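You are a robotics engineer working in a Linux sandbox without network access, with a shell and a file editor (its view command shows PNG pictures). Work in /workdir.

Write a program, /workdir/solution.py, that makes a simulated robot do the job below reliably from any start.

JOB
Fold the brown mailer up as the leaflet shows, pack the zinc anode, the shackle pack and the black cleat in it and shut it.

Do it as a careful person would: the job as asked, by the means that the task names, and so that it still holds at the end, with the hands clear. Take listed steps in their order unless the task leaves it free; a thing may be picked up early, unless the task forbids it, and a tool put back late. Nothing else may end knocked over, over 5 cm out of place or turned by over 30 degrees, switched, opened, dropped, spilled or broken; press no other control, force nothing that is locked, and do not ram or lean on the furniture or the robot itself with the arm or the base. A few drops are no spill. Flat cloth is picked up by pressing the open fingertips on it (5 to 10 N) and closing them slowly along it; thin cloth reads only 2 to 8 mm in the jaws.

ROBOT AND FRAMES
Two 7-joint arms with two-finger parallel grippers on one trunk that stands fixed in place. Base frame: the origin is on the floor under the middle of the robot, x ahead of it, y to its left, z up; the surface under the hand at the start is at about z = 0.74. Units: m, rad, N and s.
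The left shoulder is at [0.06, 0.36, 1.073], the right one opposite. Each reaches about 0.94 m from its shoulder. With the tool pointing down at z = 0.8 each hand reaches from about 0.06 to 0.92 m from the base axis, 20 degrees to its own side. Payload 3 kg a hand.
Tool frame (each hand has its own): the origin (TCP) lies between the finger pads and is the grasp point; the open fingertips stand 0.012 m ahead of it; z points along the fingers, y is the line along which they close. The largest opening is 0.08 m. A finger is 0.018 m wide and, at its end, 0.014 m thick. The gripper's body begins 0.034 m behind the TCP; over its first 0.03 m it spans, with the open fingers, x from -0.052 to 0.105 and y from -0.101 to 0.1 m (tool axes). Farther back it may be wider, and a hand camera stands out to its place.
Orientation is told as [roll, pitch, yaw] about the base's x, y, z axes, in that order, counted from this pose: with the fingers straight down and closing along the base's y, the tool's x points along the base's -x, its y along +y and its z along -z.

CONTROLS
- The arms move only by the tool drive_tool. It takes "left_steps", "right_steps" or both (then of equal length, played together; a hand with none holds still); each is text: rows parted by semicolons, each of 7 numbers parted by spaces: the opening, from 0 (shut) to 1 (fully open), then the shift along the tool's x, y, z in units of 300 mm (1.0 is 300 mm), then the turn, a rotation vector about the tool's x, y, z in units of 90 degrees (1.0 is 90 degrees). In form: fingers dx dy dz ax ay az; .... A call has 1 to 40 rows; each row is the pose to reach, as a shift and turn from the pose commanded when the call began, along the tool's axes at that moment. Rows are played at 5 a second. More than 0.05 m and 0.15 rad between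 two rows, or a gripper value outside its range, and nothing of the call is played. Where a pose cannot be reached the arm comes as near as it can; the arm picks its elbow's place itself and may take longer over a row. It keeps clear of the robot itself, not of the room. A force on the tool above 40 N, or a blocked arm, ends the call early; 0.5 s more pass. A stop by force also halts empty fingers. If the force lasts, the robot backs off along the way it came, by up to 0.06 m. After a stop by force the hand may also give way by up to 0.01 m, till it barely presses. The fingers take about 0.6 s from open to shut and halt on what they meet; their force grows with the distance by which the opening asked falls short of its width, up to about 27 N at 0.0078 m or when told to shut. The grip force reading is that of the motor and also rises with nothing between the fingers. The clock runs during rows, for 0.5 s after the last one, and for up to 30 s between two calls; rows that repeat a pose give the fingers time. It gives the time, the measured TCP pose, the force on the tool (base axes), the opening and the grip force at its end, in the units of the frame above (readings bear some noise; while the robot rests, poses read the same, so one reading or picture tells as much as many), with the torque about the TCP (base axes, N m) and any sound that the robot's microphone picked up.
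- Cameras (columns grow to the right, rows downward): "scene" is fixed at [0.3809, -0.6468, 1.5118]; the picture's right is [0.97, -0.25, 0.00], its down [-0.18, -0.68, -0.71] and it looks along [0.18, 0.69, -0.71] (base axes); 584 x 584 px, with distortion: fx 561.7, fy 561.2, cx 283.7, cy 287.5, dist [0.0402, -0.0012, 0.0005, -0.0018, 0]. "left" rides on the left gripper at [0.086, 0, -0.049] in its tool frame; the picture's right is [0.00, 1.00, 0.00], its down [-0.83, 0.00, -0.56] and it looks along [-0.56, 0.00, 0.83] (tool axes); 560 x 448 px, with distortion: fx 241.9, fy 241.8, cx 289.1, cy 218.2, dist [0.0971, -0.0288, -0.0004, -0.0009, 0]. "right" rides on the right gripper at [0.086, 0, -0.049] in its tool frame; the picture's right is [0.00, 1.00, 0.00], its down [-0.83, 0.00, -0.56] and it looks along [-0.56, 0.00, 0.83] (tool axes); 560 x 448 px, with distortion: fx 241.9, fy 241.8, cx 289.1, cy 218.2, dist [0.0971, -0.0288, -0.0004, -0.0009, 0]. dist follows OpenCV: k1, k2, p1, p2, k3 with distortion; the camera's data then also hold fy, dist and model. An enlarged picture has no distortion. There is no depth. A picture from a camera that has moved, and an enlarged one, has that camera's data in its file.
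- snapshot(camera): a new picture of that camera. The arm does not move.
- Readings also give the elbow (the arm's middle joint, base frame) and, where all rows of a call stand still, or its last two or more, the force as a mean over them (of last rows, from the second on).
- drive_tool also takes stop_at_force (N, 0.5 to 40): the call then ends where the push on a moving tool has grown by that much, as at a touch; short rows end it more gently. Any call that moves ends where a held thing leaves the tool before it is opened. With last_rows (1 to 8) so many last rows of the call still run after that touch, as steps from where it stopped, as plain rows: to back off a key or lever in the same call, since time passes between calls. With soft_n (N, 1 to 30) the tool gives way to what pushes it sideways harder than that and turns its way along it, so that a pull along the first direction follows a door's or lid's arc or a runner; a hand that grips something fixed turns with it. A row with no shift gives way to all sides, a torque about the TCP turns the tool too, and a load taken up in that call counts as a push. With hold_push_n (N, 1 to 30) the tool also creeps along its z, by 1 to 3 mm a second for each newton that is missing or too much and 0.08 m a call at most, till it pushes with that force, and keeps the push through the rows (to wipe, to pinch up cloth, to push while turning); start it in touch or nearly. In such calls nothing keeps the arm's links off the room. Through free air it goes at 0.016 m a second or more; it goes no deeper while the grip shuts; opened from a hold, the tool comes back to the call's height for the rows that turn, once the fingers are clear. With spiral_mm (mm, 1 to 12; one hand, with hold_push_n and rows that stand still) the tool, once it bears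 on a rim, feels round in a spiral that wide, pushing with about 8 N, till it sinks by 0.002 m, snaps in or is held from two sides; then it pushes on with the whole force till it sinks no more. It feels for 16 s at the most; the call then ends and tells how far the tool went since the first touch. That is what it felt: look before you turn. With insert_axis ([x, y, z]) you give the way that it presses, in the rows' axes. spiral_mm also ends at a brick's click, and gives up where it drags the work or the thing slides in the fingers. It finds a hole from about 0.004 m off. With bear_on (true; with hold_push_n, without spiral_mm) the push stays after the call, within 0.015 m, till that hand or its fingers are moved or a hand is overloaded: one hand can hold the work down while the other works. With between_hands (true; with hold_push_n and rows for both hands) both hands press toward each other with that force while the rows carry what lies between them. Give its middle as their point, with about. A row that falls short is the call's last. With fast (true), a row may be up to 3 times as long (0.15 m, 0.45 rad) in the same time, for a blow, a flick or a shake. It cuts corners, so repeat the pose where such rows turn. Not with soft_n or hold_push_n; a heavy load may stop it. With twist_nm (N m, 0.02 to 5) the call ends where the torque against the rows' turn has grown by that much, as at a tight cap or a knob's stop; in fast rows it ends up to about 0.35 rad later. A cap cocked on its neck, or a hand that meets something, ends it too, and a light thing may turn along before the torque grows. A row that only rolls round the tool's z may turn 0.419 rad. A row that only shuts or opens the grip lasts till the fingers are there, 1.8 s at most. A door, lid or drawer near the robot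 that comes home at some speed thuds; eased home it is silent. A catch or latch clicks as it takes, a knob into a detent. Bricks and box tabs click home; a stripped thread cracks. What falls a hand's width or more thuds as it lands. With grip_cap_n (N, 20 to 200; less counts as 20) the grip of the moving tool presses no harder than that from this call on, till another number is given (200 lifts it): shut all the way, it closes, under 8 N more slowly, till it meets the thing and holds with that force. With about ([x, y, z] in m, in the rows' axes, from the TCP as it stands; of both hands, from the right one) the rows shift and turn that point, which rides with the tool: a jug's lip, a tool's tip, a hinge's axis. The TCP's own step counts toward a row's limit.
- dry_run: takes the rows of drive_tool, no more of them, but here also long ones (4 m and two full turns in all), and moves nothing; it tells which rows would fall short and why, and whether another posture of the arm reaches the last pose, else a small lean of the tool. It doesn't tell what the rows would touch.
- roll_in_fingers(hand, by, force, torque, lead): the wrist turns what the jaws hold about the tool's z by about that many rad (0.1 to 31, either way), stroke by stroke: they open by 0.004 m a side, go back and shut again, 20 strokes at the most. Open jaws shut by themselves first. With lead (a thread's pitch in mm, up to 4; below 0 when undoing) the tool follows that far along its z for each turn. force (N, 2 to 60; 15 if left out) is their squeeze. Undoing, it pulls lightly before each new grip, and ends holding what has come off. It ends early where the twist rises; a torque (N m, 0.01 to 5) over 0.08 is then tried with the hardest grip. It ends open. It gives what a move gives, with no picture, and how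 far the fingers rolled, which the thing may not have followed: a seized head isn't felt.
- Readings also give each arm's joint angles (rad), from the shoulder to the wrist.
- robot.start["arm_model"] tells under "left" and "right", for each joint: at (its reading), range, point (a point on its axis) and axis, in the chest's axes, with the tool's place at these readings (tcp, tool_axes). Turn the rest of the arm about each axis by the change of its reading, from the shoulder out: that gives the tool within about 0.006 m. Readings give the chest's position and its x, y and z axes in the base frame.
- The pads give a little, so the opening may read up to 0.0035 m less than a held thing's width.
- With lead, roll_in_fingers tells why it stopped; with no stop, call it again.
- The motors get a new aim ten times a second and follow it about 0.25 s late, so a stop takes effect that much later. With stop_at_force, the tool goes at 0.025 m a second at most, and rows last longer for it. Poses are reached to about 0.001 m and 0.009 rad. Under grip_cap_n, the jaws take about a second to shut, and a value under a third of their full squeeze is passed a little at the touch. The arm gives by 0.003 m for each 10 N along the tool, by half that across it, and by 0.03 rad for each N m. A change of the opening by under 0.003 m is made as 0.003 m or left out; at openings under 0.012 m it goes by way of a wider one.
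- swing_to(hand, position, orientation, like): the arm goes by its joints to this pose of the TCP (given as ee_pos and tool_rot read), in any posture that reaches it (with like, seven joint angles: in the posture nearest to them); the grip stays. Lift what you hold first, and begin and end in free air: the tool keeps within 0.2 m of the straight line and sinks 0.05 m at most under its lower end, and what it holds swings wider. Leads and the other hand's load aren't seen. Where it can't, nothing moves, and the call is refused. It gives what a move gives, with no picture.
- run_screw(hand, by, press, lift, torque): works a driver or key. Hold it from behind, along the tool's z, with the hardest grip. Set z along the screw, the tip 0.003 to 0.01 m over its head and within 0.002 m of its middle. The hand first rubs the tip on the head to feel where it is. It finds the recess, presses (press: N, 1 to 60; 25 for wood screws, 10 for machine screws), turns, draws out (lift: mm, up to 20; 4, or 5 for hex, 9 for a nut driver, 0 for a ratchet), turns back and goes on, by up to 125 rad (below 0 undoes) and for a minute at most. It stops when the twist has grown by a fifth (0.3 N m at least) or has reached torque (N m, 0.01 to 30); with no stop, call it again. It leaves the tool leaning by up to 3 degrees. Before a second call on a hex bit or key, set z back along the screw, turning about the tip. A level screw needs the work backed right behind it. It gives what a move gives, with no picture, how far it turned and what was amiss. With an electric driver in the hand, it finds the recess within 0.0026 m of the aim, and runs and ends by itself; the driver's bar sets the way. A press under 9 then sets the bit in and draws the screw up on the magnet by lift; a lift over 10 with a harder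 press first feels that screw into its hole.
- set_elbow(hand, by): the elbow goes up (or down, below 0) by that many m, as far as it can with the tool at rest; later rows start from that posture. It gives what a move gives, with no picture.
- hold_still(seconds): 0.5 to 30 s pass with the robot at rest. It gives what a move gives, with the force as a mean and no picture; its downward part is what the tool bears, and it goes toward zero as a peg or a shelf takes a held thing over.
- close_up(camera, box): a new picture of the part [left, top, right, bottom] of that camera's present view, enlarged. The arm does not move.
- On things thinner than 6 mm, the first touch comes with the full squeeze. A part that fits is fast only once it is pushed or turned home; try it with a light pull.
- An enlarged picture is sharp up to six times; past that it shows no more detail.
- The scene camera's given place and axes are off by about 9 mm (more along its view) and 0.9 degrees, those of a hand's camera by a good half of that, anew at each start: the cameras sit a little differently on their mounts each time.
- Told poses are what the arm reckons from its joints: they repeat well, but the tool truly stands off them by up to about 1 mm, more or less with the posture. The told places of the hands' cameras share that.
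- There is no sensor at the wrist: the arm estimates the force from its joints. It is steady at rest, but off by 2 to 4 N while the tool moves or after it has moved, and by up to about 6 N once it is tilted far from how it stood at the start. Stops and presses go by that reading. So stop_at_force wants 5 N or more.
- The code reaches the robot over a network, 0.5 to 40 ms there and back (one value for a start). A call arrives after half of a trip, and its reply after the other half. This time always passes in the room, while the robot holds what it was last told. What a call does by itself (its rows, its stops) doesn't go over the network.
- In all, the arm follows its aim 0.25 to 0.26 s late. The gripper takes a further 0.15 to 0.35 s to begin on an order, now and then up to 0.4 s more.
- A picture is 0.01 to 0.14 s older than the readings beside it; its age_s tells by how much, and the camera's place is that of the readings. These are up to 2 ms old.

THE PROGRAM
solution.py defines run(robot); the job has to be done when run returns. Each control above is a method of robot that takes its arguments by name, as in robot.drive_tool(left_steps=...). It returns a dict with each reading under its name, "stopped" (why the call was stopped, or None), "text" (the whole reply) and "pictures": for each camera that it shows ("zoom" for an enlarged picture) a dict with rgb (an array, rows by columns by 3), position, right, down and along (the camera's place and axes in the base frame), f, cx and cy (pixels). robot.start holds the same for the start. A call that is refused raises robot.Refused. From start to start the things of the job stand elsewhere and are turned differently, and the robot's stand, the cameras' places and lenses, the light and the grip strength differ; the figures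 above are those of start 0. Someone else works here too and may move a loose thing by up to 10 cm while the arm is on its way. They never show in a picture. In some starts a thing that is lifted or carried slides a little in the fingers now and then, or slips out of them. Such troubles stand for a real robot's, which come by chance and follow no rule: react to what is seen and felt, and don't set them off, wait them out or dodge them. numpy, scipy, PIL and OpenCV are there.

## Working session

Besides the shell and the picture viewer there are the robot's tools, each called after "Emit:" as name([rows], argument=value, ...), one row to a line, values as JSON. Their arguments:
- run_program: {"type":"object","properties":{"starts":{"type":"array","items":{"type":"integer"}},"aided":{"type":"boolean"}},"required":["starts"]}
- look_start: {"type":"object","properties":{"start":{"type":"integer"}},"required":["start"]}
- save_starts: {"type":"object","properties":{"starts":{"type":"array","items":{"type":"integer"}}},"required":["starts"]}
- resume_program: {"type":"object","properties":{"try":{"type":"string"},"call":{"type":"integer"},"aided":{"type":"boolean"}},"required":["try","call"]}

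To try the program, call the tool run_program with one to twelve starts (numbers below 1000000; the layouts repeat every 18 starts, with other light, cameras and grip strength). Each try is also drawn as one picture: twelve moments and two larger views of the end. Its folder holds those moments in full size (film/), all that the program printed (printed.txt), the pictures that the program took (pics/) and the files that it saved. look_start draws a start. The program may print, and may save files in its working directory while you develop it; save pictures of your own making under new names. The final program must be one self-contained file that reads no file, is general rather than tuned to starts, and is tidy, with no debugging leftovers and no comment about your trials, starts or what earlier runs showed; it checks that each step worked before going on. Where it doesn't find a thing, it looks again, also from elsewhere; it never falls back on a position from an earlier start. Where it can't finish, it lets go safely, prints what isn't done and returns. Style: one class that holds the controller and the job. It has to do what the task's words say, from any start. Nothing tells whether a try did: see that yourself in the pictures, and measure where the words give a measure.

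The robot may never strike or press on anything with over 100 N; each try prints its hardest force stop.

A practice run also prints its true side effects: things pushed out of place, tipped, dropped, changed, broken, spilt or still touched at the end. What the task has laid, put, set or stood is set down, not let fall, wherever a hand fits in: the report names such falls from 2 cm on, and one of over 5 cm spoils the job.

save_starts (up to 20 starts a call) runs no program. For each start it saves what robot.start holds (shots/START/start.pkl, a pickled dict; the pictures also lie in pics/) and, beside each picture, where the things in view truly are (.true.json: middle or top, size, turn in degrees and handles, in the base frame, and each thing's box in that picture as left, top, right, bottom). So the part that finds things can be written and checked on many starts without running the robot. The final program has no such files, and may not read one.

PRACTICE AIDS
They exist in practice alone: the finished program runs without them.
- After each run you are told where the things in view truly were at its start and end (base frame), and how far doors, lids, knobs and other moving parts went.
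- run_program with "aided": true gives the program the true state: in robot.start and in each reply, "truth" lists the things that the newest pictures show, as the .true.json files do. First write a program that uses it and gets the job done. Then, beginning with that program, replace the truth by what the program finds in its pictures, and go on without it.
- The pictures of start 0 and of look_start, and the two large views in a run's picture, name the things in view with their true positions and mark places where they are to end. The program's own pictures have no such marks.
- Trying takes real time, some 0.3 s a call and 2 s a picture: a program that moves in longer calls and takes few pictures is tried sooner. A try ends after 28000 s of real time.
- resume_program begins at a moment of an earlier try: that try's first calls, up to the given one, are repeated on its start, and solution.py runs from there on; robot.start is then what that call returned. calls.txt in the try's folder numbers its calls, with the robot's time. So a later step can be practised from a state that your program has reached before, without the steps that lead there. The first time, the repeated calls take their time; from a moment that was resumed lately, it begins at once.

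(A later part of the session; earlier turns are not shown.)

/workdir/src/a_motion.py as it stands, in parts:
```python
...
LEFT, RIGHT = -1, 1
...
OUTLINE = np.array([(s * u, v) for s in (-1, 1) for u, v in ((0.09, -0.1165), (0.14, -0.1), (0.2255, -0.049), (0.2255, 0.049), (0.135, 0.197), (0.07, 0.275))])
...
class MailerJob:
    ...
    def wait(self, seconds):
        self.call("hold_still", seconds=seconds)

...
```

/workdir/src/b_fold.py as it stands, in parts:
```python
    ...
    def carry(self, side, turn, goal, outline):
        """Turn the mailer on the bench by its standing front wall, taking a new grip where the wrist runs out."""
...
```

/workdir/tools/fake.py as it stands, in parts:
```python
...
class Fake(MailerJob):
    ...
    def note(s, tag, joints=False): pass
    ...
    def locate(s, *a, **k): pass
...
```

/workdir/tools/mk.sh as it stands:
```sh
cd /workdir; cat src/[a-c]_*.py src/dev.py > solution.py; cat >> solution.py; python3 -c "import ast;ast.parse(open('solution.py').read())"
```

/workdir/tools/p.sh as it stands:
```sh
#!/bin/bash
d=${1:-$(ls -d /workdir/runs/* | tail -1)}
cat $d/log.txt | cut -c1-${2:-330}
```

```bash
cd /workdir; tail -40 solution.py; bash tools/p.sh; ls runs/035_start16 runs/035_start16/film; cat tools/fake.py
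```

```text
        return r
    def snap(s, *cams):
        for c in cams: s.n += 1; s.keep(s.robot.snapshot(camera=c))
    def log(s, *a): s.lines.append(' '.join(str(x) for x in a))
    def note(s, tag, joints=False):
        a = ' '.join(''.join(SHORT[w] for w in n.split()[2:]) + '=%.0f' % t['now'] for n, t in sorted(s.now.items()) if 'now' in t and 'mailer' in n and abs(t['now']) > 1.4)
        b = s.now.get('brown mailer')
        if b is None or s.centre is None: b = ''
        else: b = 'd(%.0f %.0f %.0f) %.0f t%s' % (*((np.array(b['centre']) - np.r_[s.centre, 0.741]) * 1e3 @ spin(s.yaw)), wrap(b['yaw'] - s.yaw), b['tilt'])
        f = ' '.join('%s(%.0f %.0f %.0f)' % (NAME[h][0], *s.read(h, 'force')) for h in NAME)
        s.log('#%d %s t%.0f %s | %s | %s' % (s.n, tag, s.reading['time_s'], a, b, f), *([s.read(h, 'joint angles').round(1) for h in NAME] if joints else []))
    def locate(s):
        s.snap('scene')
        s.note('located')
        t = s.th['brown mailer']
        s.centre, s.yaw = np.array(t['centre'][:2]), t['yaw']
        e = [n for n in s.now if 'inner wall' in n and abs(s.now[n]['now']) < 2]
        if len(e) == 2 and all(abs(s.now[n]['centre'][2] - 0.741) < 0.003 for n in e):
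            d = np.array(s.now['brown mailer right inner wall']['centre']) - s.now['brown mailer left inner wall']['centre']
            s.yaw = np.degrees(np.arctan2(d[1], d[0]))
def run(robot):
    d = Dev(robot)
    try: job(d)
    except Failure as e:
        d.log('FAILED', e); d.snap('scene', 'left', 'right'); d.note('end', True)
    finally: open('log.txt', 'w').write('\n'.join(d.lines) + '\n')
def job(d):
    d.edge, d.lane = 0.41, 0.0
    d.locate()
    d.raise_back_wall()
    d.locate()
    d.carry(RIGHT, -160, np.array([0.54, 0.0]), OUTLINE[[2, 3, 8, 9]])
    d.locate()
    d.hold_wall(LEFT); d.note('held')
    d.fold_ears(RIGHT, 150)
    d.let_go_wall(LEFT)
    d.locate()
    d.hold_wall(RIGHT); d.note('held')
    d.fold_ears(LEFT, 138)
    d.locate()
#1 located t123  |  | l(-1 0 2) r(-2 0 -0)
#8 under t136 Fw=75 | d(2 -5 1) 1 t0 | l(0 -0 14) r(-7 -1 -2)
#9 back 22 t139 Bw=12 Fw=75 lid=11 Riw=2 Row=2 Rwt=2 tuck=4 | d(3 -7 16) 1 t6 | l(1 -0 13) r(-4 1 -2)
#10 back 52 t141 Bw=38 lid=12 Riw=3 Row=2 Rwt=3 tuck=4 | d(3 -7 20) 1 t8 | l(0 -1 14) r(-4 1 -3)
#11 back 82 t144 Bw=73 lid=10 Riw=2 Rwt=2 tuck=3 | d(2 -8 14) 1 t5 | l(1 -2 14) r(-4 -1 -1)
#12 back 112 t147 Bw=106 lid=7 tuck=2 | d(2 -8 0) 1 t0 | l(1 -1 14) r(-5 -1 0)
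#13 back 142 t149 Bw=138 Fw=75 LBe=-2 lid=12 RBe=-2 | d(2 -8 0) 1 t0 | l(1 -2 14) r(-5 1 3)
#15 back done t158 Bw=77 Fw=75 | d(2 -8 1) 1 t0 | l(1 -1 14) r(-1 -2 1)
#19 located t165  | d(2 -7 1) 1 t0 | l(-1 -0 0) r(-1 1 -1)
#26 carried t184 Bw=68 Fw=76 | d(0 0 0) 0 t0 | l(0 1 0) r(-2 -1 -1)
#33 carried t198 Bw=68 Fw=76 | d(0 0 1) 1 t0 | l(-1 2 1) r(-0 -0 -2)
#35 located t201  | d(0 0 1) 1 t0 | l(-1 -0 1) r(-1 -1 -1)
#39 held t207 Bw=67 Fw=90 | d(-2 0 1) -1 t0 | l(-2 -1 0) r(-2 -0 -1)
#43 behind t214 Bw=68 Fw=90 | d(-2 0 0) -1 t0 | l(-0 0 2) r(-3 -1 1)
#44 ear 50 t216 Bw=68 Fw=90 RFe=47 | d(-3 2 0) 0 t0 | l(2 2 3) r(-3 -2 -0)
#45 ear 100 t219 Fw=90 RFe=103 | d(-3 1 0) 0 t0 | l(-1 3 4) r(-1 -2 2)
#46 ear 150 t221 Bw=69 Fw=90 RFe=148 | d(-2 0 1) -1 t0 | l(-1 2 3) r(0 -2 0)
#49 ear done t228 Fw=90 RFe=85 | d(-2 0 1) -1 t0 | l(-1 1 2) r(-2 1 -3)
#51 behind t232 Fw=90 RBe=-8 RFe=85 | d(-4 -2 0) -1 t0 | l(-4 4 5) r(3 -8 10)
#52 ear 50 t234 Fw=90 RFe=85 | d(-2 0 1) -1 t0 | l(-1 -0 3) r(-1 -0 -0)
#53 ear 100 t236 Bw=60 Fw=90 RFe=85 | d(-2 0 1) -1 t0 | l(-1 1 2) r(-1 -2 -0)
#54 ear 150 t238 Bw=61 Fw=90 RFe=85 | d(-2 0 1) -1 t0 | l(-1 0 2) r(-2 -1 -1)
#57 ear done t245 Fw=90 RFe=85 | d(-2 0 1) -1 t0 | l(-0 1 2) r(-3 -1 -3)
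#62 located t253 RFe=85 | d(-2 0 0) 0 t0 | l(-1 0 0) r(-1 -0 1)
#66 held t265 Bw=64 Fw=90 RFe=85 | d(2 -0 1) 0 t0 | l(-2 1 2) r(-3 -0 1)
#70 behind t272 Bw=65 Fw=90 RFe=85 | d(2 -0 1) 0 t0 | l(-1 0 1) r(-3 -0 4)
#71 ear 46 t274 Bw=65 Fw=90 LFe=42 RFe=85 | d(3 2 0) -1 t0 | l(-3 3 2) r(-2 -1 3)
#72 ear 92 t276 Fw=90 LFe=95 RFe=85 | d(3 1 1) -1 t0 | l(-1 2 1) r(-2 -1 4)
#73 ear 138 t278 Bw=65 Fw=90 LFe=135 RFe=85 | d(2 -0 1) 0 t0 | l(0 2 1) r(-3 -1 4)
#76 ear done t285 Fw=90 LFe=77 RFe=85 | d(2 -0 1) 0 t0 | l(-1 1 -0) r(-4 -1 4)
#78 behind t289 Fw=90 LBe=-7 LFe=77 RFe=85 | d(3 -2 0) 0 t0 | l(5 8 10) r(-4 -4 5)
#79 ear 46 t291 Fw=90 LBe=-2 LFe=77 RFe=85 | d(2 -1 1) 0 t0 | l(-2 0 1) r(-1 -0 3)
#80 ear 92 t294 Bw=57 Fw=90 LBe=-2 LFe=77 RFe=85 | d(1 -1 0) 0 t0 | l(-2 0 0) r(-2 0 3)
#81 ear 138 t296 Bw=57 Fw=90 LBe=-2 LFe=77 RFe=85 | d(1 -0 1) 0 t0 | l(0 1 1) r(-2 -0 5)
#84 ear done t303 Fw=90 LBe=-2 LFe=77 RFe=85 | d(1 -1 1) 0 t0 | l(-2 0 -0) r(-3 -1 4)
#86 located t305 Bw=58 Fw=90 LFe=77 RFe=85 | d(1 -1 1) 0 t0 | l(-1 0 1) r(-2 1 4)
runs/035_start16:
calls.txt
film
film.png
log.txt
pics
printed.txt
solution.py

runs/035_start16/film:
00_0s.png
01_19s.png
02_48s.png
03_67s.png
04_102s.png
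05_123s.png
06_139s.png
07_165s.png
08_201s.png
09_238s.png
10_283s.png
11_305s.png
"""Offline stand-in: runs the job's motion code on the kinematic model and lists near misses."""
import sys, glob; sys.path.insert(0, '/workdir/tools')
import numpy as np, pickle, traceback
import model
from model import ARM, world, panels, panel_pts, cKDTree, T
from scipy.spatial.transform import Rotation as Rot
ns = {}
exec(''.join(open(f).read() for f in sorted(glob.glob('/workdir/src/[a-c]_*.py'))), ns)
globals().update({k: v for k, v in ns.items() if not k.startswith('__')})
np.set_printoptions(precision=3, suppress=True, linewidth=200)
H = ('left', 'right'); PULL = 0.0
class Robot:
    class Refused(Exception): pass
    def __init__(s):
        s.q = {'left': np.array([0.0, -0.19, 0.084, 2.271, 0.017, 1.059, 0.073]), 'right': np.array([0.281, -0.215, 0.119, 2.327, 0.03, 1.03, 0.38])}
        s.cmd = {h: ARM[h].fk(s.q[h])[:2] + (1.0,) for h in H}; s.t = 0; s.n = 0; s.job = None; s.quiet = False; s.lim = 0.003; s.fing = False
        s.start = s.reading()
    def reading(s):
        r = dict(stopped=None, text='', time_s=s.t)
        for h in H:
            p, R, g = s.cmd[h]
            r.update({h + '_ee_pos': p, h + '_tool_rot': Rot.from_matrix(R @ model.R0).as_euler('xyz'), h + '_finger_gap': max(0.08 * g, 0.002), h + '_force': np.zeros(3), h + '_joint angles': s.q[h], h + '_gripper_force': 0})
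        return r
    def hold_still(s, seconds): s.t += seconds; s.n += 1; return s.reading()
    def swing_to(s, hand, position, orientation, like):
        R = Rot.from_euler('xyz', orientation).as_matrix() @ model.R0; s.n += 1; s.t += 2
        s.q[hand], e = ARM[hand].ik(np.array(position), R, like, 30, pull=0); assert e < 0.001
        s.cmd[hand] = np.array(position), R, s.cmd[hand][2]
        return s.reading()
    def drive_tool(s, left_steps=None, right_steps=None, **kw):
        s.n += 1
        rows = {h: np.array([[float(x) for x in r.split()] for r in t.split(';')]) for h, t in zip(H, (left_steps, right_steps)) if t}
        first = dict(s.cmd); worst = {}; N = len(next(iter(rows.values()))); assert N <= 40
        def flag(k, v, i):
            if k not in worst or v < worst[k][0]: worst[k] = (v, i)
        j = s.job; trees = {}
        if not s.quiet and j.centre is not None:
            c = np.r_[j.centre, 0.74]; M = spin(j.yaw)
            if getattr(j, 'solid', True): trees = {n: cKDTree(panel_pts(p, 0.003) @ M.T + c) for n, p in panels(j.ang).items()}
        for i in range(N):
            for h in rows:
                r = rows[h][i]; p0, Ra, _ = first[h]
                p, R = p0 + Ra @ r[1:4] * 0.3, Ra @ Rot.from_rotvec(r[4:] * np.pi / 2).as_matrix()
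                assert np.linalg.norm(p - s.cmd[h][0]) <= 0.0501 and Rot.from_matrix(R.T @ s.cmd[h][1]).magnitude() <= 0.1501
                s.cmd[h] = p, R, r[0]
                s.q[h], e = ARM[h].ik(p, R, s.q[h], 30, pull=PULL)
                if s.quiet: continue
                if e > 0.001: flag(h[0] + '.IK', -e, i)
                m = np.minimum(s.q[h] - ARM[h].rng[:, 0], ARM[h].rng[:, 1] - s.q[h])
                if m.min() < 0.04: flag(h[0] + '.j%d' % (m.argmin() + 1), m.min(), i)
                w = ARM[h].fk(s.q[h])[2][5]; d = np.linalg.norm(w - ARM[h].pt[1])
                if d < 0.255: flag(h[0] + '.own', d, i)
            if s.quiet or (i % 2 and i != N - 1): continue
            W = {h: world(h, *s.cmd[h], s.q[h]) for h in H}
            tr = cKDTree(np.concatenate(list(W['right'].values()))); rn = [k for k, P in W['right'].items() for _ in P]
            for k, P in W['left'].items():
                d, ix = tr.query(P[::2], distance_upper_bound=0.03)
                if d.min() < 0.015: flag('ARMS l.%s/r.%s' % (k, rn[ix[d.argmin()]]), d.min(), i)
            for h in rows:
                for k, P in W[h].items():
                    m = P[:, 0] > j.edge
                    if m.any() and k != 'tip' and P[m, 2].min() < 0.746: flag('%s.%s-table' % (h[0], k), P[m, 2].min() - 0.74, i)
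                    d = np.hypot(np.maximum(P[:, 0] - 0.17, 0), np.maximum(P[:, 2] - 0.74, 0)).min()
                    if d < 0.012: flag('%s.%s-stand' % (h[0], k), d, i)
                    m = P[:, 2] < 1.08
                    if m.any():
                        d = (j.edge + 0.41 + 0.35 * (P[m, 2] - 0.74) - P[m, 0]).min()
                        if d < 0.015: flag('%s.%s-leaflet' % (h[0], k), d, i)
                    if P[:, 2].min() < 1.05:
                        for n, t in trees.items():
                            d = t.query(P, distance_upper_bound=s.lim + T)[0].min() - T / 2
                            if d < s.lim and k != 'tip' and (k != 'fing' or s.fing): flag('%s.%s-%s' % (h[0], k, n), d, i)
        s.t += 0.2 * N + 0.5
        if worst:
            st = [f'{f.name}:{f.lineno}' for f in traceback.extract_stack() if f.filename == '<string>' and f.name not in ('call', 'move', 'go')]
            print('#%d %s (%d rows):' % (s.n, '>'.join(x.split(':')[0] for x in st[-2:]), N), ', '.join('%s %.0f@%d' % (k, 1e3 * v, i) for k, (v, i) in worst.items()))
        return s.reading()
class Fake(MailerJob):
    def __init__(s, edge=0.375, lane=0.02):
        MailerJob.__init__(s, Robot()); s.robot.job = s; s.edge, s.lane = edge, lane
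        if not hasattr(s, 'ang'): s.ang = {}
    def note(s, tag, joints=False): pass
    def log(s, *a): print(*a)
    def snap(s, *a): pass
    def locate(s, *a, **k): pass
    def draw(s, name):
        r = s.robot
        return model.draw({h: world(h, *r.cmd[h], r.q[h]) for h in H}, np.r_[s.centre, 0.74], spin(s.yaw), s.ang, name)
def sweep(d, side, steps, lim=0.008, tag=''):
    """steps: (label, pose, angles); lists the least clearance of each pair over the steps"""
    r = d.robot; worst = {}
    for label, pose, ang in steps:
        r.quiet = True; d.go(side, pose); r.quiet = False; d.ang.update(ang)
        W = {h: world(h, *r.cmd[h], r.q[h]) for h in H}; h = NAME[side]
        c = np.r_[d.centre, 0.74]; M = spin(d.yaw) @ getattr(d, 'tilt', np.eye(3))
        found = {}
        m = np.minimum(r.q[h] - ARM[h].rng[:, 0], ARM[h].rng[:, 1] - r.q[h])
        if m.min() < 0.15: found['j%d' % (m.argmin() + 1)] = m.min()
        if np.linalg.norm(ARM[h].fk(r.q[h])[0] - r.cmd[h][0]) > 0.001: found['IK'] = 0
        for n, p in panels(d.ang).items():
            t = cKDTree(panel_pts(p) @ M.T + c + getattr(d, 'up', 0))
            for k, P in W[h].items():
                dd = t.query(P, distance_upper_bound=lim + T)[0].min() - T / 2
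                if dd < lim: found[k + '-' + n] = dd
        o = W[NAME[-side]]; t = cKDTree(np.concatenate(list(o.values()))); on = [k for k, P in o.items() for _ in P]
        for k, P in W[h].items():
            dd, ix = t.query(P, distance_upper_bound=0.03)
            if dd.min() < 0.02: found['ARMS %s/%s' % (k, on[ix[dd.argmin()]])] = dd.min()
            if P[:, 2].min() < 0.74 + lim: found[k + '-table'] = P[:, 2].min() - 0.74
        for k, v in found.items():
            if k not in worst or v < worst[k][0]: worst[k] = v, label
    print(tag, ', '.join('%s %.0f@%s' % (k, 1e3 * v, l) for k, (v, l) in worst.items()))
```

View /workdir/view/leaf.png

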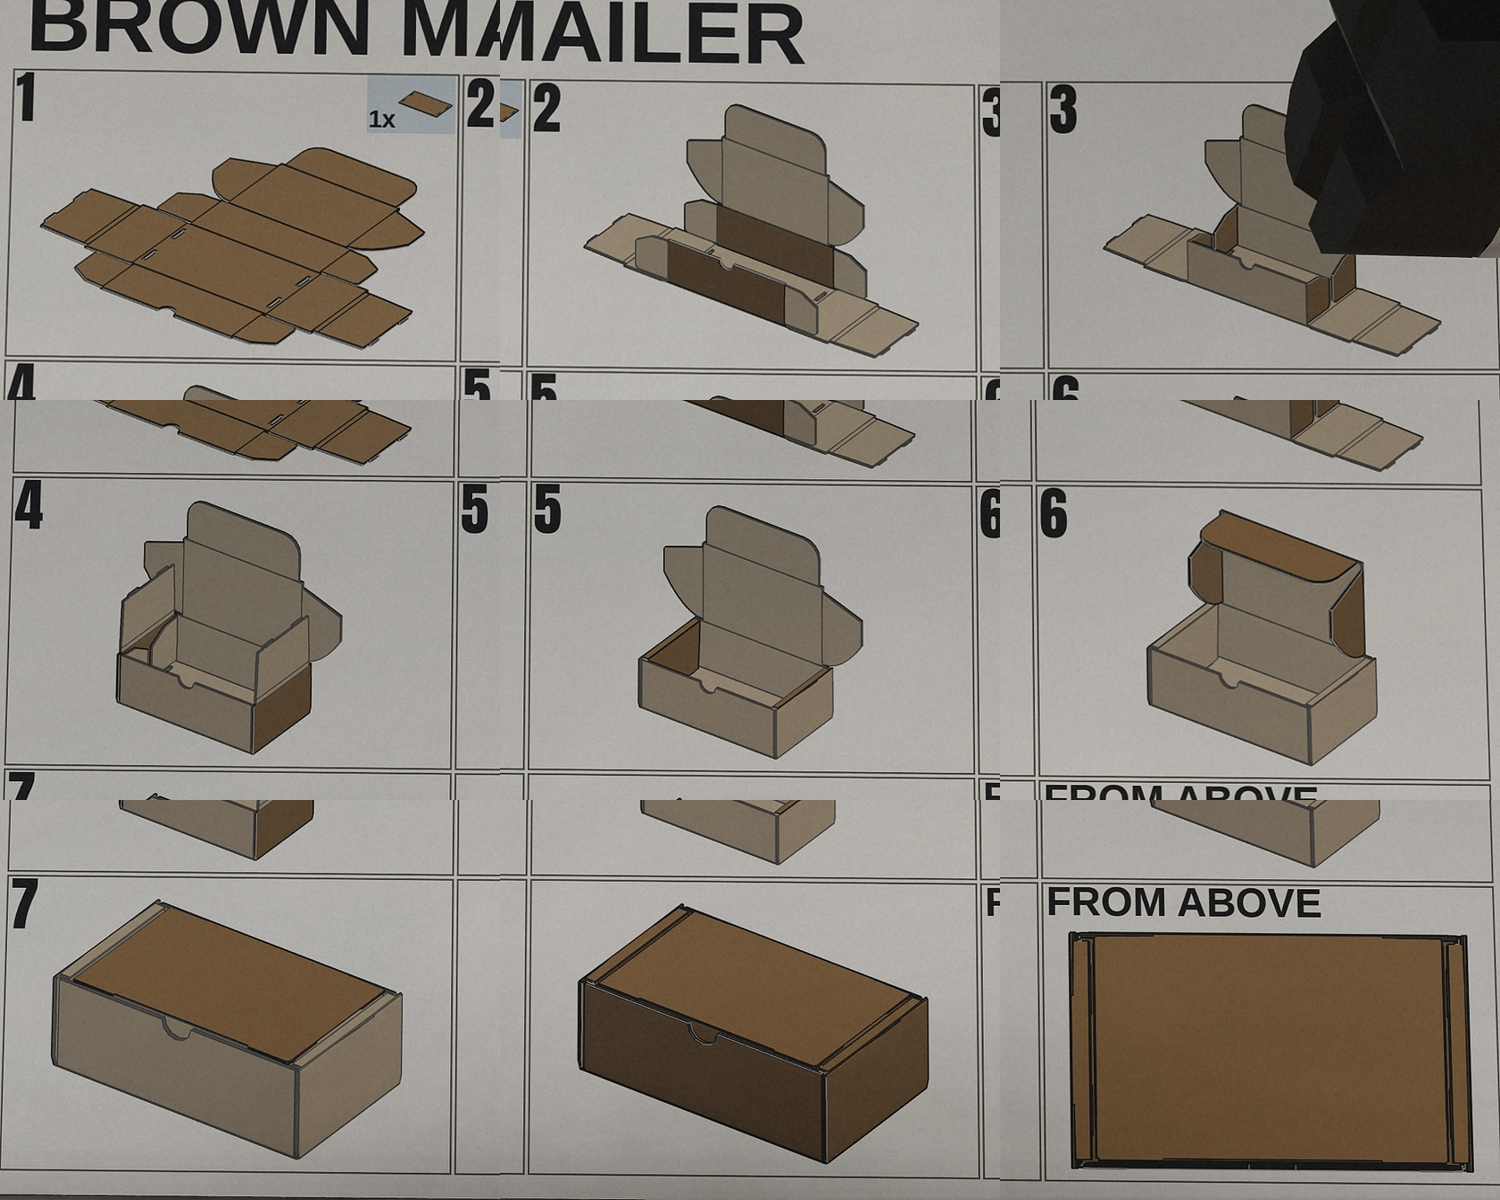

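```bash
cd /workdir; cat tools/model.py tools/geo.py tools/des.py tools/tile.py; cat /tmp/t5.py
```

```text
"""Offline clearance model. World = base frame. Box frame: (c, M) with c on the table."""
import sys; sys.path.insert(0, '/workdir/tools')
import numpy as np, cv2
from kin import ARM, rodr
from scipy.spatial import cKDTree
R0 = np.diag([-1.0, 1.0, -1.0])
def unit(v): v = np.array(v, float); return v / np.linalg.norm(v)
def rot(axis, deg): return rodr(unit(axis), np.radians(deg))
def frame(z, x):
    z = unit(z); x = np.array(x, float); x = unit(x - z * (x @ z))
    return np.stack([x, np.cross(z, x), z], 1)
def boxpts(x, y, z, d=0.004):
    g = [np.linspace(a, b, max(2, int(np.ceil(abs(b - a) / d)) + 1)) for a, b in (x, y, z)]
    X, Y, Z = np.meshgrid(*g, indexing='ij')
    m = np.zeros(X.shape, bool); m[[0, -1]] = 1; m[:, [0, -1]] = 1; m[:, :, [0, -1]] = 1
    return np.stack([X[m], Y[m], Z[m]], 1)
def cyl(r, z0, z1, d=0.005):
    a, z = np.meshgrid(np.arange(0, 6.283, d / r), np.arange(z0, z1 + 1e-6, d))
    return np.stack([r * np.cos(a).ravel(), r * np.sin(a).ravel(), z.ravel()], 1)
def taper(P, axis, z0, z1, s0, s1):
    P = P.copy(); P[:, axis] *= np.interp(P[:, 2], [z0, z1], [s0, s1]); return P
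FIXED = {
    'body': taper(boxpts((-1e-3, 1e-3), (-0.103, 0.103), (-0.10, -0.034), 0.004)[:0], 0, 0, 1, 1, 1),
    'block': boxpts((-0.052, -0.028), (-0.015, 0.015), (-0.083, -0.043)),
    'cam': np.r_[boxpts((0.078, 0.112), (-0.014, 0.014), (-0.081, -0.046)), np.linspace([0.03, 0, -0.09], [0.09, 0, -0.07], 15)],
    'l7': np.r_[cyl(0.044, -0.155, -0.10), boxpts((-0.022, 0.022), (-0.09, 0.09), (-0.135, -0.105), 0.006)],
    'l6': cyl(0.046, -0.29, -0.155, 0.008),
}
FIXED['body'] = taper(boxpts((-0.032, 0.032), (-0.103, 0.103), (-0.10, -0.034)), 0, -0.075, -0.034, 1, 0.018 / 0.032)
def hand(g):
    out = dict(FIXED); f = boxpts((-0.009, 0.009), (0, 0.0135), (-0.034, 0.012), 0.002)
    f = taper(f, 1, -0.021, -0.005, 0.025 / 0.0135, 1); f[:, 1] += g * 0.04
    f = np.r_[f, f * [1, -1, 1]]
    out['tip'] = f[f[:, 2] > -0.005]; out['fing'] = f[f[:, 2] <= -0.005]
    return out
def sphere(c, r, n=150):
    i = np.arange(n) + 0.5; ph = np.arccos(1 - 2 * i / n); th = np.pi * (1 + 5 ** 0.5) * i
    return c + r * np.stack([np.cos(th) * np.sin(ph), np.sin(th) * np.sin(ph), np.cos(ph)], 1)
def capsule(a, b, r):
    return np.concatenate([sphere(p, r) for p in np.linspace(a, b, max(2, int(np.linalg.norm(b - a) / 0.025)))])
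def world(h, p, R, g, q=None):
    out = {k: v @ R.T + p for k, v in hand(g).items()}
    if q is not None:
        _, _, P, A = ARM[h].fk(q)
        w = P[5]; fa = unit(P[3] - w); a5 = A[4] * np.sign(A[4] @ fa)
        out['wrist'] = np.r_[capsule(w - 0.075 * A[5], w + 0.075 * A[5], 0.055), capsule(w, P[6] - R[:, 2] * 0.107, 0.05)]
        out['fore'] = np.r_[capsule(w + 0.08 * A[5], w + 0.2 * a5 + 0.06 * A[5], 0.035), capsule(w - 0.08 * A[5], w + 0.2 * a5 - 0.06 * A[5], 0.035), capsule(w + 0.22 * a5, w + 0.384 * a5, 0.06), sphere(P[3], 0.085)]
    return out
T = 0.0028
def mir(p): return p + [(-a, b) for a, b in p[::-1]]
def panels(a):
    """name -> (origin, e1 along the crease, e2 away from it, polygon) in the box frame; a: hinge angles"""
    U, V, Z = np.eye(3); out = {}
    def add(name, o, e1, e2, n, poly):
        t = np.radians(a.get(name, 0)); d = e2 * np.cos(t) + n * np.sin(t); m = n * np.cos(t) - e2 * np.sin(t)
        out[name] = (o, e1, d, np.array(poly, float)); return o, e1, d, m
    o0 = Z * T / 2
    out['base'] = (o0, U, V, np.array(mir([(0.0935, -0.054), (0.0935, 0.054)])))
    for nm, sv in (('F', -1), ('B', 1)):
        o, e1, d, m = add(nm + 'w', o0 + sv * 0.054 * V, U, sv * V, Z, mir([(0.09, 0), (0.09, 0.0625)]))
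        for sn, su in (('L', -1), ('R', 1)):
            add(sn + nm + 'e', o + su * 0.09 * U, d, su * U, m, [(0.003, 0), (0.003, 0.047), (0.006, 0.05), (0.043, 0.05), (0.058, 0.025), (0.059, 0)])
    o, e1, d, m = add('lid', o + 0.0625 * d, U, d, m, mir([(0.082, 0), (0.082, 0.1055)]))
    add('tuck', o + 0.1055 * d, U, d, m, mir([(0.076, 0), (0.076, 0.04), (0.07, 0.051), (0.058, 0.055)]))
    for sn, su in (('L', -1), ('R', 1)):
        add(sn + 'lidwg', o + su * 0.082 * U, d, su * U, m, [(0.003, 0), (0.008, 0.017), (0.02, 0.033), (0.047, 0.053), (0.08, 0.053), (0.1, 0)])
    for sn, su in (('L', -1), ('R', 1)):
        o, e1, d, m = add(sn + 'ow', o0 + su * 0.0935 * U, V, su * U, Z, mir([(0.055, 0), (0.055, 0.0625)]))
        o, e1, d, m = add(sn + 'wt', o + 0.0625 * d, V, d, m, mir([(0.051, 0), (0.051, 0.007)]))
        add(sn + 'iw', o + 0.007 * d, V, d, m, mir([(0.051, 0), (0.049, 0.0605)]))
    return out
def panel_pts(pn, d=0.002):
    o, e1, e2, poly = pn
    lo, hi = poly.min(0), poly.max(0)
    A, B = np.meshgrid(np.linspace(lo[0], hi[0], int((hi[0] - lo[0]) / d) + 2), np.linspace(lo[1], hi[1], int((hi[1] - lo[1]) / d) + 2))
    Q = np.stack([A.ravel(), B.ravel()], 1); e = np.roll(poly, -1, 0) - poly
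    cr = e[None, :, 0] * (Q[:, None, 1] - poly[None, :, 1]) - e[None, :, 1] * (Q[:, None, 0] - poly[None, :, 0])
    Q = Q[(cr >= -1e-9).all(1) | (cr <= 1e-9).all(1)]
    return o + Q[:, :1] * e1 + Q[:, 1:] * e2
def report(hands, c, M, ang, edge=None, lim=0.008, skip=()):
    """hands: {h: parts}; returns text of near things"""
    out = []
    trees = {n: cKDTree(panel_pts(p) @ M.T + c) for n, p in panels(ang).items()}
    for h, parts in hands.items():
        for k, P in parts.items():
            m = P[:, 0] > (edge if edge else -1)
            if m.any() and P[m, 2].min() - 0.74 < lim and k not in ('tip',): out.append('%s.%s-table %.0f' % (h[0], k, 1e3 * (P[m, 2].min() - 0.74)))
            st = np.hypot(np.maximum(P[:, 0] - 0.17, 0), np.maximum(P[:, 2] - 0.74, 0)).min()
            if st < 0.015: out.append('%s.%s-stand %.0f' % (h[0], k, 1e3 * st))
            for n, t in trees.items():
                if (k, n) in skip: continue
                dd = t.query(P, distance_upper_bound=lim + T)[0].min() - T / 2
                if dd < lim: out.append('%s.%s-%s %.0f' % (h[0], k, n, 1e3 * dd))
    if len(hands) == 2:
        best = min((cKDTree(P).query(np.concatenate(list(hands['right'].values())), distance_upper_bound=0.1)[0].min(), k) for k, P in hands['left'].items())
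        if best[0] < 0.09: out.append('HANDS l.%s %.0f' % (best[1], 1e3 * best[0]))
    return ', '.join(out)
def draw(hands, c, M, ang, name, size=420):
    views = []
    for a, b in (((1, 0, 0), (0, 1, 0)), ((1, 0, 0), (0, 0, 1)), ((0, 1, 0), (0, 0, 1))):
        im = np.full((size, size, 3), 255, np.uint8); a, b = np.array(a), np.array(b)
        px = lambda P: np.stack([size / 2 + P @ a * size / 0.6, size * (0.5 if b[1] else 0.8) - P @ b * size / 0.6], -1).astype(int)
        for h, parts in hands.items():
            for P in parts.values():
                for x, y in px((P - c) @ M)[::2]:
                    if 0 <= x < size and 0 <= y < size: im[y, x] = (200, 80, 0) if h == 'left' else (0, 140, 0)
        for n, (o, e1, e2, poly) in panels(ang).items():
            cv2.polylines(im, [px(o + poly[:, :1] * e1 + poly[:, 1:] * e2)], True, (0, 0, 220), 1)
        views.append(im)
    im = np.hstack(views)
    if name: cv2.imwrite(name, im)
    return im
import numpy as np, cv2, json
from PIL import Image
def load(png):
    c=json.load(open(png[:-4]+'.json')); c['rgb']=np.array(Image.open(png).convert('RGB'))
    for k in ('position','right','down','along'): c[k]=np.array(c[k],float)
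    return c
def project(c,P):
    P=np.asarray(P,float)-c['position']
    z=P@c['along']; x=P@c['right']/z; y=P@c['down']/z
    if c.get('dist') is not None:
        k1,k2,p1,p2,k3=c['dist']; r2=x*x+y*y; g=1+k1*r2+k2*r2*r2+k3*r2**3
        x,y=x*g+2*p1*x*y+p2*(r2+2*x*x), y*g+p1*(r2+2*y*y)+2*p2*x*y
    return np.stack([c['f']*x+c['cx'],c.get('fy',c['f'])*y+c['cy']],-1)
def rectify(c,ctr,yaw,ur,vr,res,z):
    u=np.arange(ur[0],ur[1],res); v=np.arange(vr[1],vr[0],-res)
    U,V=np.meshgrid(u,v); co,si=np.cos(yaw),np.sin(yaw)
    P=np.stack([ctr[0]+co*U-si*V,ctr[1]+si*U+co*V,np.full_like(U,z)],-1)
    px=project(c,P).astype(np.float32)
    return cv2.remap(c['rgb'],px[...,0],px[...,1],cv2.INTER_LINEAR)
import sys; sys.path.insert(0, '/workdir/tools')
from model import *
from scipy.spatial.transform import Rotation as Rot
Z = np.array([0, 0, 1.0])
class Sim:
    def __init__(s):
        s.q = {'left': np.array([0.3, 0.2, 0.1, 2.3, 0, 0.7, 0.4]), 'right': np.array([0.3, 0.2, 0.1, 2.3, 0, 0.7, 0.4])}
        s.pose = {h: ARM[h].fk(s.q[h])[:2] + (0,) for h in s.q}; s.err = {h: 0 for h in s.q}
    def go(s, h, p, R, g=None):
        p0, Ra, g0 = s.pose[h]; rv = Rot.from_matrix(Ra.T @ R).as_rotvec()
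        n = int(max(np.linalg.norm(p - p0) / 0.05, np.linalg.norm(rv) / 0.15)) + 1
        for k in range(1, n + 1):
            s.q[h], s.err[h] = ARM[h].ik(p0 + (p - p0) * k / n, Ra @ Rot.from_rotvec(rv * k / n).as_matrix(), s.q[h], 30)
        s.pose[h] = (p, R, g0 if g is None else g)
    def hands(s, only=None): return {h: world(h, *s.pose[h], s.q[h]) for h in s.q if only in (None, h)}
    def say(s, tag, c, M, ang, edge, only=None, joints=False, **kw):
        m = {h: np.minimum(s.q[h] - ARM[h].rng[:, 0], ARM[h].rng[:, 1] - s.q[h]) for h in s.q if only in (None, h)}
        j = ' '.join('%s:j%d %.2f%s' % (h[0], m[h].argmin() + 1, m[h].min(), ' ERR %.3f' % s.err[h] if s.err[h] > 0.001 else '') for h in m)
        print(tag, '|', j, '|', report(s.hands(only), c, M, ang, edge, **kw), [s.q[h].round(1) for h in m] if joints else '')
def tip(p, R, x=0, y=0): return p - R @ np.array([x, y, 0.012])

def ypr(e): return Rot.from_euler('xyz', np.radians(e[::-1])).as_matrix() @ R0
class Sim2(Sim):
    def __init__(s):
        Sim.__init__(s); s.e = {}
        for h, y in (('left', 0.25), ('right', -0.25)):
            Sim.go(s, h, np.array([0.45, y, 1.0]), R0); s.e[h] = np.zeros(3)
    def to(s, h, p, e, g=None, at=(0, 0, 0.012)):
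        e = np.array(e, float); p = p - ypr(e) @ np.array(at); p0 = s.pose[h][0]; e0 = s.e[h]
        n = int(np.abs(e - e0).max() / 40) + 1
        for k in range(1, n + 1): s.go(h, p0 + (p - p0) * k / n, ypr(e0 + (e - e0) * k / n), g)
        s.e[h] = e
import sys, glob
from PIL import Image, ImageDraw
# tile.py out cols width files...
out, cols, w = sys.argv[1], int(sys.argv[2]), int(sys.argv[3])
fs = sys.argv[4:]
ims = [Image.open(f).convert('RGB') for f in fs]
h = max(int(im.height * w / im.width) for im in ims)
M = Image.new('RGB', (cols * w, h * ((len(ims) + cols - 1) // cols)))
for i, (f, im) in enumerate(zip(fs, ims)):
    im = im.resize((w, int(im.height * w / im.width)), Image.LANCZOS)
    ImageDraw.Draw(im).text((4, 4), f.split('/')[-1], fill=(255, 255, 0))
    M.paste(im, ((i % cols) * w, (i // cols) * h))
M.save(out)
import sys; sys.path.insert(0,'/workdir/tools')
from fake import *
for side,lane,cx in ((RIGHT,-0.02,0.54),(RIGHT,0.12,0.54),(LEFT,0.05,0.54)):
    print('==',side,lane)
    d=Fake(0.375,lane); d.centre=np.array([cx,lane]); d.yaw=-90; d.ang=dict(Fw=90,Bw=80); d.robot.quiet=True; S='LR'[side>0]
    d.retire(LEFT,RIGHT); d.robot.quiet=False; d.robot.lim=0.006
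    d.hold_wall(-side)
    d.approach({side:d.ear_push(side,-1,0,0.012)},0.05)
    sweep(d,side,[(a,d.ear_push(side,-1,a),{S+'Fe':a}) for a in range(0,151,15)],tag='front'); d.ang[S+'Fe']=80
    d.robot.quiet=True; d.go(side,d.ear_push(side,-1,85,0.012)); d.robot.quiet=False
    d.go(side, d.shifted(side, d.direction(side, 0.02, -0.01, 0.05)))
    start=d.ear_push(side,1,0,0.007); d.go(side,d.backed(start,0.05)); d.go(side,start,step=0.005)
    sweep(d,side,[(a,d.ear_push(side,1,a),{S+'Be':a}) for a in range(0,151,15)],tag='back'); d.ang[S+'Be']=80
    d.robot.quiet=True; d.go(side,d.ear_push(side,1,85,0.012)); d.robot.quiet=False
    d.go(side, d.shifted(side, d.direction(side, 0.02, -0.01, 0.05))); d.retire(side)
    hold=d.pose[-side]; d.solid=False
    d.go(-side,swung(hold,d.point(0,0.054,0),d.direction(1,-1,0,0),24))
    d.approach({side: d.flap_push(side, 2, 0.155)}, 0.05)
    d.go(side, d.flap_push(side, 3, 0.155), d.flap_push(side, 3.5, 0.12), d.flap_push(side, 40, 0.12)); d.go(-side,hold); d.solid=True
    sweep(d,side,[(a,d.flap_push(side,a,np.interp(a,[45,90],[0.12,0.106])),{S+'ow':a}) for a in range(45,91,15)],tag='flap')
    sweep(d,side,[(s,d.flap_push(side,90,0.106,90*s,-25*s*s),{}) for s in (0.8,0.6,0.4,0.2,0)],tag='turn')
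    sweep(d,side,[(a,d.roll_push(side,a,np.interp(a,[105,130],[0.108,0.097])),{S+'wt':a/2,S+'iw':a/2}) for a in range(0,181,15)],tag='roll')
    d.grip(side,0.4); d.retire(side); d.let_go_wall(-side)
```

```bash
cd /workdir; sed -n 66,90p runs/035_start16/calls.txt | cut -c1-160; python3 tools/tile.py view/t.png 3 520 runs/035_start16/film/07* runs/035_start16/film/08* runs/035_start16/film/09*
```

```text
66 157.9 s drive_tool
67 161.1 s drive_tool
68 162.2 s drive_tool
69 165.0 s drive_tool
70 165.0 s snapshot
71 167.8 s swing_to
72 171.1 s drive_tool
73 172.4 s drive_tool
74 173.7 s drive_tool
75 181.4 s drive_tool
76 182.7 s drive_tool
77 183.6 s drive_tool
78 189.2 s swing_to
79 191.3 s drive_tool
80 192.6 s drive_tool
81 193.9 s drive_tool
82 195.6 s drive_tool
83 197.0 s drive_tool
84 197.9 s drive_tool
85 200.6 s drive_tool
86 200.6 s snapshot
87 201.9 s swing_to
88 204.2 s drive_tool
89 205.7 s drive_tool
90 207.2 s drive_tool
```

View /workdir/view/t.png

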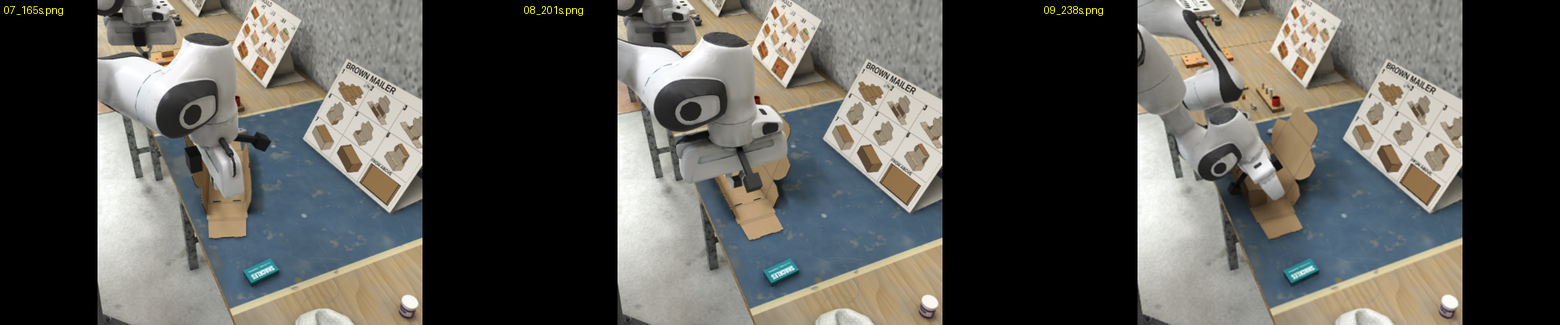

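```bash
cd /workdir; cat > /tmp/job.py <<'E'
def job(d):
    d.edge, d.lane = 0.41, 0.0
    d.locate()
    orig = d.call
    def call(c, **k):
        r = orig(c, **k); d.note(c); return r
    d.call = call
    d.wait(15)
    d.carry(RIGHT, -160, np.array([0.54, 0.0]), OUTLINE[[2, 3, 8, 9]])
    d.wait(15)
E
bash tools/mk.sh < /tmp/job.py
```

```text
(no output)
```

Emit:
resume_program(try="035_start16", call=70, aided=true)

```text
start 16: the program ran to its end; ended at 232 s after 18 calls; force stops 0; side effects: none; picture: runs/036_start16/film.png
truly, at the start (base frame, m): brown mailer middle [0.592, -0.08, 0.741], turned 120.0 degrees; zinc anode middle [0.696, 0.234, 0.748], turned -20.0 degrees; brown mailer inside top [0.589, -0.082, 0.743], turned 120.0 degrees; shackle pack middle [0.526, -0.354, 0.748], turned -173.0 degrees; black cleat middle [0.597, 0.279, 0.748], turned 119.0 degrees; brown mailer right front ear middle [0.608, 0.061, 0.741], turned to -0.0 degrees (shut 90.0, open 0.0); red pouring cup middle [0.755, 0.398, 0.77], turned -90.0 degrees; brown mailer right inner wall middle [0.496, 0.089, 0.741], turned to 0.0 degrees (shut 90.0, open 0.0); brown mailer right wall top middle [0.513, 0.059, 0.741], turned to 0.0 degrees (shut 90.0, open 0.0); brown mailer left outer wall middle [0.654, -0.188, 0.741], turned to -0.0 degrees (shut 90.0, open 0.0); brown mailer left wall top middle [0.671, -0.219, 0.741], turned to 0.0 degrees (shut 90.0, open 0.0); brown mailer left back ear middle [0.576, -0.22, 0.741], turned to 0.0 degrees (shut 90.0, open 0.0); wing nut middle [0.615, 0.43, 0.751], turned -90.0 degrees; brown mailer left inner wall middle [0.688, -0.248, 0.741], turned to 0.0 degrees (shut 90.0, open 0.0);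 wing nut middle [0.675, 0.43, 0.751], turned -75.0 degrees; brown mailer right outer wall middle [0.53, 0.029, 0.741], turned to -0.0 degrees (shut 90.0, open 0.0)
truly, at the end (base frame, m): brown mailer middle [0.54, -0.001, 0.741], turned -90.0 degrees; zinc anode middle [0.696, 0.237, 0.748], turned -20.0 degrees; brown mailer inside top [0.544, -0.001, 0.743], turned -90.0 degrees; shackle pack middle [0.526, -0.354, 0.748], turned -173.0 degrees; black cleat middle [0.597, 0.279, 0.748], turned 119.0 degrees; green fin core middle [0.524, 0.459, 0.749], turned -90.0 degrees; brown mailer right inner wall middle [0.54, -0.196, 0.742], turned to 0.2 degrees (shut 90.0, open 0.0); brown mailer left inner wall middle [0.539, 0.193, 0.742], turned to 0.0 degrees (shut 90.0, open 0.0); brown mailer right front ear middle [0.478, -0.115, 0.771], turned to 0.1 degrees (shut 90.0, open 0.0); brown mailer left front ear middle [0.478, 0.112, 0.771], turned to 0.2 degrees (shut 90.0, open 0.0); brown mailer right lid wing middle [0.636, -0.106, 0.849], turned to 0.2 degrees (shut 90.0, open 0.0); brown mailer left lid wing middle [0.635, 0.104, 0.849], turned to 0.3 degrees (shut 90.0, open 0.0); brown mailer right wall top middle [0.54, -0.161, 0.742], turned to -0.2 degrees (shut 90.0, open 0.0); brown mailer left wall top middle [0.539, 0.158, 0.742], turned to 0.2 degrees (shut 90.0, open 0.0); brown mailer right outer wall middle [0.54, -0.126, 0.742], turned to 0.1 degrees (shut 90.0, open 0.0); brown mailer left outer wall middle [0.539, 0.124, 0.742], turned to 0.1 degrees (shut 90.0, open 0.0)
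truly, parts that move: brown mailer right front ear turns from 90 (shut) to 0 (open) degrees: -0 at the start, -0 to 0.1 on the way, 0.1 at the end; brown mailer right inner wall turns from 90 (shut) to 0 (open) degrees: 0 at the start, 0 to 2.8 on the way, 0.2 at the end; brown mailer right wall top turns from 90 (shut) to 0 (open) degrees: 0 at the start, -0.3 to 2.8 on the way, -0.2 at the end; brown mailer left outer wall turns from 90 (shut) to 0 (open) degrees: -0 at the start, -0 to 0.1 on the way, 0.1 at the end; brown mailer left wall top turns from 90 (shut) to 0 (open) degrees: 0 at the start, 0 to 0.2 on the way, 0.2 at the end; brown mailer left back ear turns from 90 (shut) to 0 (open) degrees: 0 at the start, -6.5 to 0.4 on the way, -0.7 at the end; brown mailer left inner wall turns from 90 (shut) to 0 (open) degrees: 0 at the start, 0 to 0 on the way, 0 at the end; brown mailer right outer wall turns from 90 (shut) to 0 (open) degrees: -0 at the start, -0.1 to 2.4 on the way, 0.1 at the end
```

```bash
cd /workdir; bash tools/p.sh
```

```text
#1 located t165  |  | l(-1 -0 0) r(-1 1 -1)
#2 hold_still t181  | d(0 0 1) 0 t0 | l(-1 0 1) r(-0 0 0)
#3 swing_to t183  | d(0 0 1) 0 t0 | l(-1 -0 1) r(-2 0 0)
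#4 drive_tool t187 Bw=77 Fw=75 | d(0 0 1) 0 t0 | l(-0 1 0) r(-2 1 -2)
#5 drive_tool t188 Bw=77 Fw=75 | d(0 0 1) 0 t0 | l(-1 1 0) r(-1 -0 -1)
#6 drive_tool t189 Bw=72 Fw=90 | d(1 0 1) 0 t0 | l(-1 0 0) r(-2 -0 2)
#7 drive_tool t196 Bw=70 Fw=90 | d(2 -0 0) 0 t0 | l(-1 0 1) r(-2 -2 3)
#8 drive_tool t199 Bw=70 Fw=76 | d(1 0 0) 0 t0 | l(-1 0 1) r(-1 -0 0)
#9 drive_tool t200 Bw=70 Fw=76 | d(1 0 0) 0 t0 | l(1 0 1) r(-0 0 -2)
#9 carried t200 Bw=70 Fw=76 | d(1 0 0) 0 t0 | l(1 0 1) r(-0 0 -2)
#10 swing_to t205  | d(1 0 0) 0 t0 | l(0 1 1) r(-1 0 -0)
#11 drive_tool t207 Bw=70 Fw=76 | d(1 0 0) 0 t0 | l(-0 1 1) r(-2 -1 0)
#12 drive_tool t208 Bw=70 Fw=76 | d(1 0 0) 0 t0 | l(-2 1 0) r(-1 -1 1)
#13 drive_tool t210 Bw=69 Fw=90 | d(1 0 1) 0 t0 | l(-2 1 0) r(-1 -1 1)
#14 drive_tool t212 Bw=69 Fw=90 | d(2 -1 0) 0 t0 | l(-2 1 0) r(-4 -2 4)
#15 drive_tool t213 Bw=69 Fw=76 | d(1 -0 0) 0 t0 | l(-2 1 0) r(-4 -1 0)
#16 drive_tool t214 Bw=69 Fw=76 | d(1 -0 0) 0 t0 | l(-2 0 -0) r(-3 -0 -1)
#16 carried t214 Bw=69 Fw=76 | d(1 -0 0) 0 t0 | l(-2 0 -0) r(-3 -0 -1)
#17 drive_tool t217  | d(1 -0 0) 0 t0 | l(-2 -0 1) r(-2 0 0)
#18 hold_still t232  | d(1 -0 0) 0 t0 | l(-1 0 0) r(-2 1 0)
```

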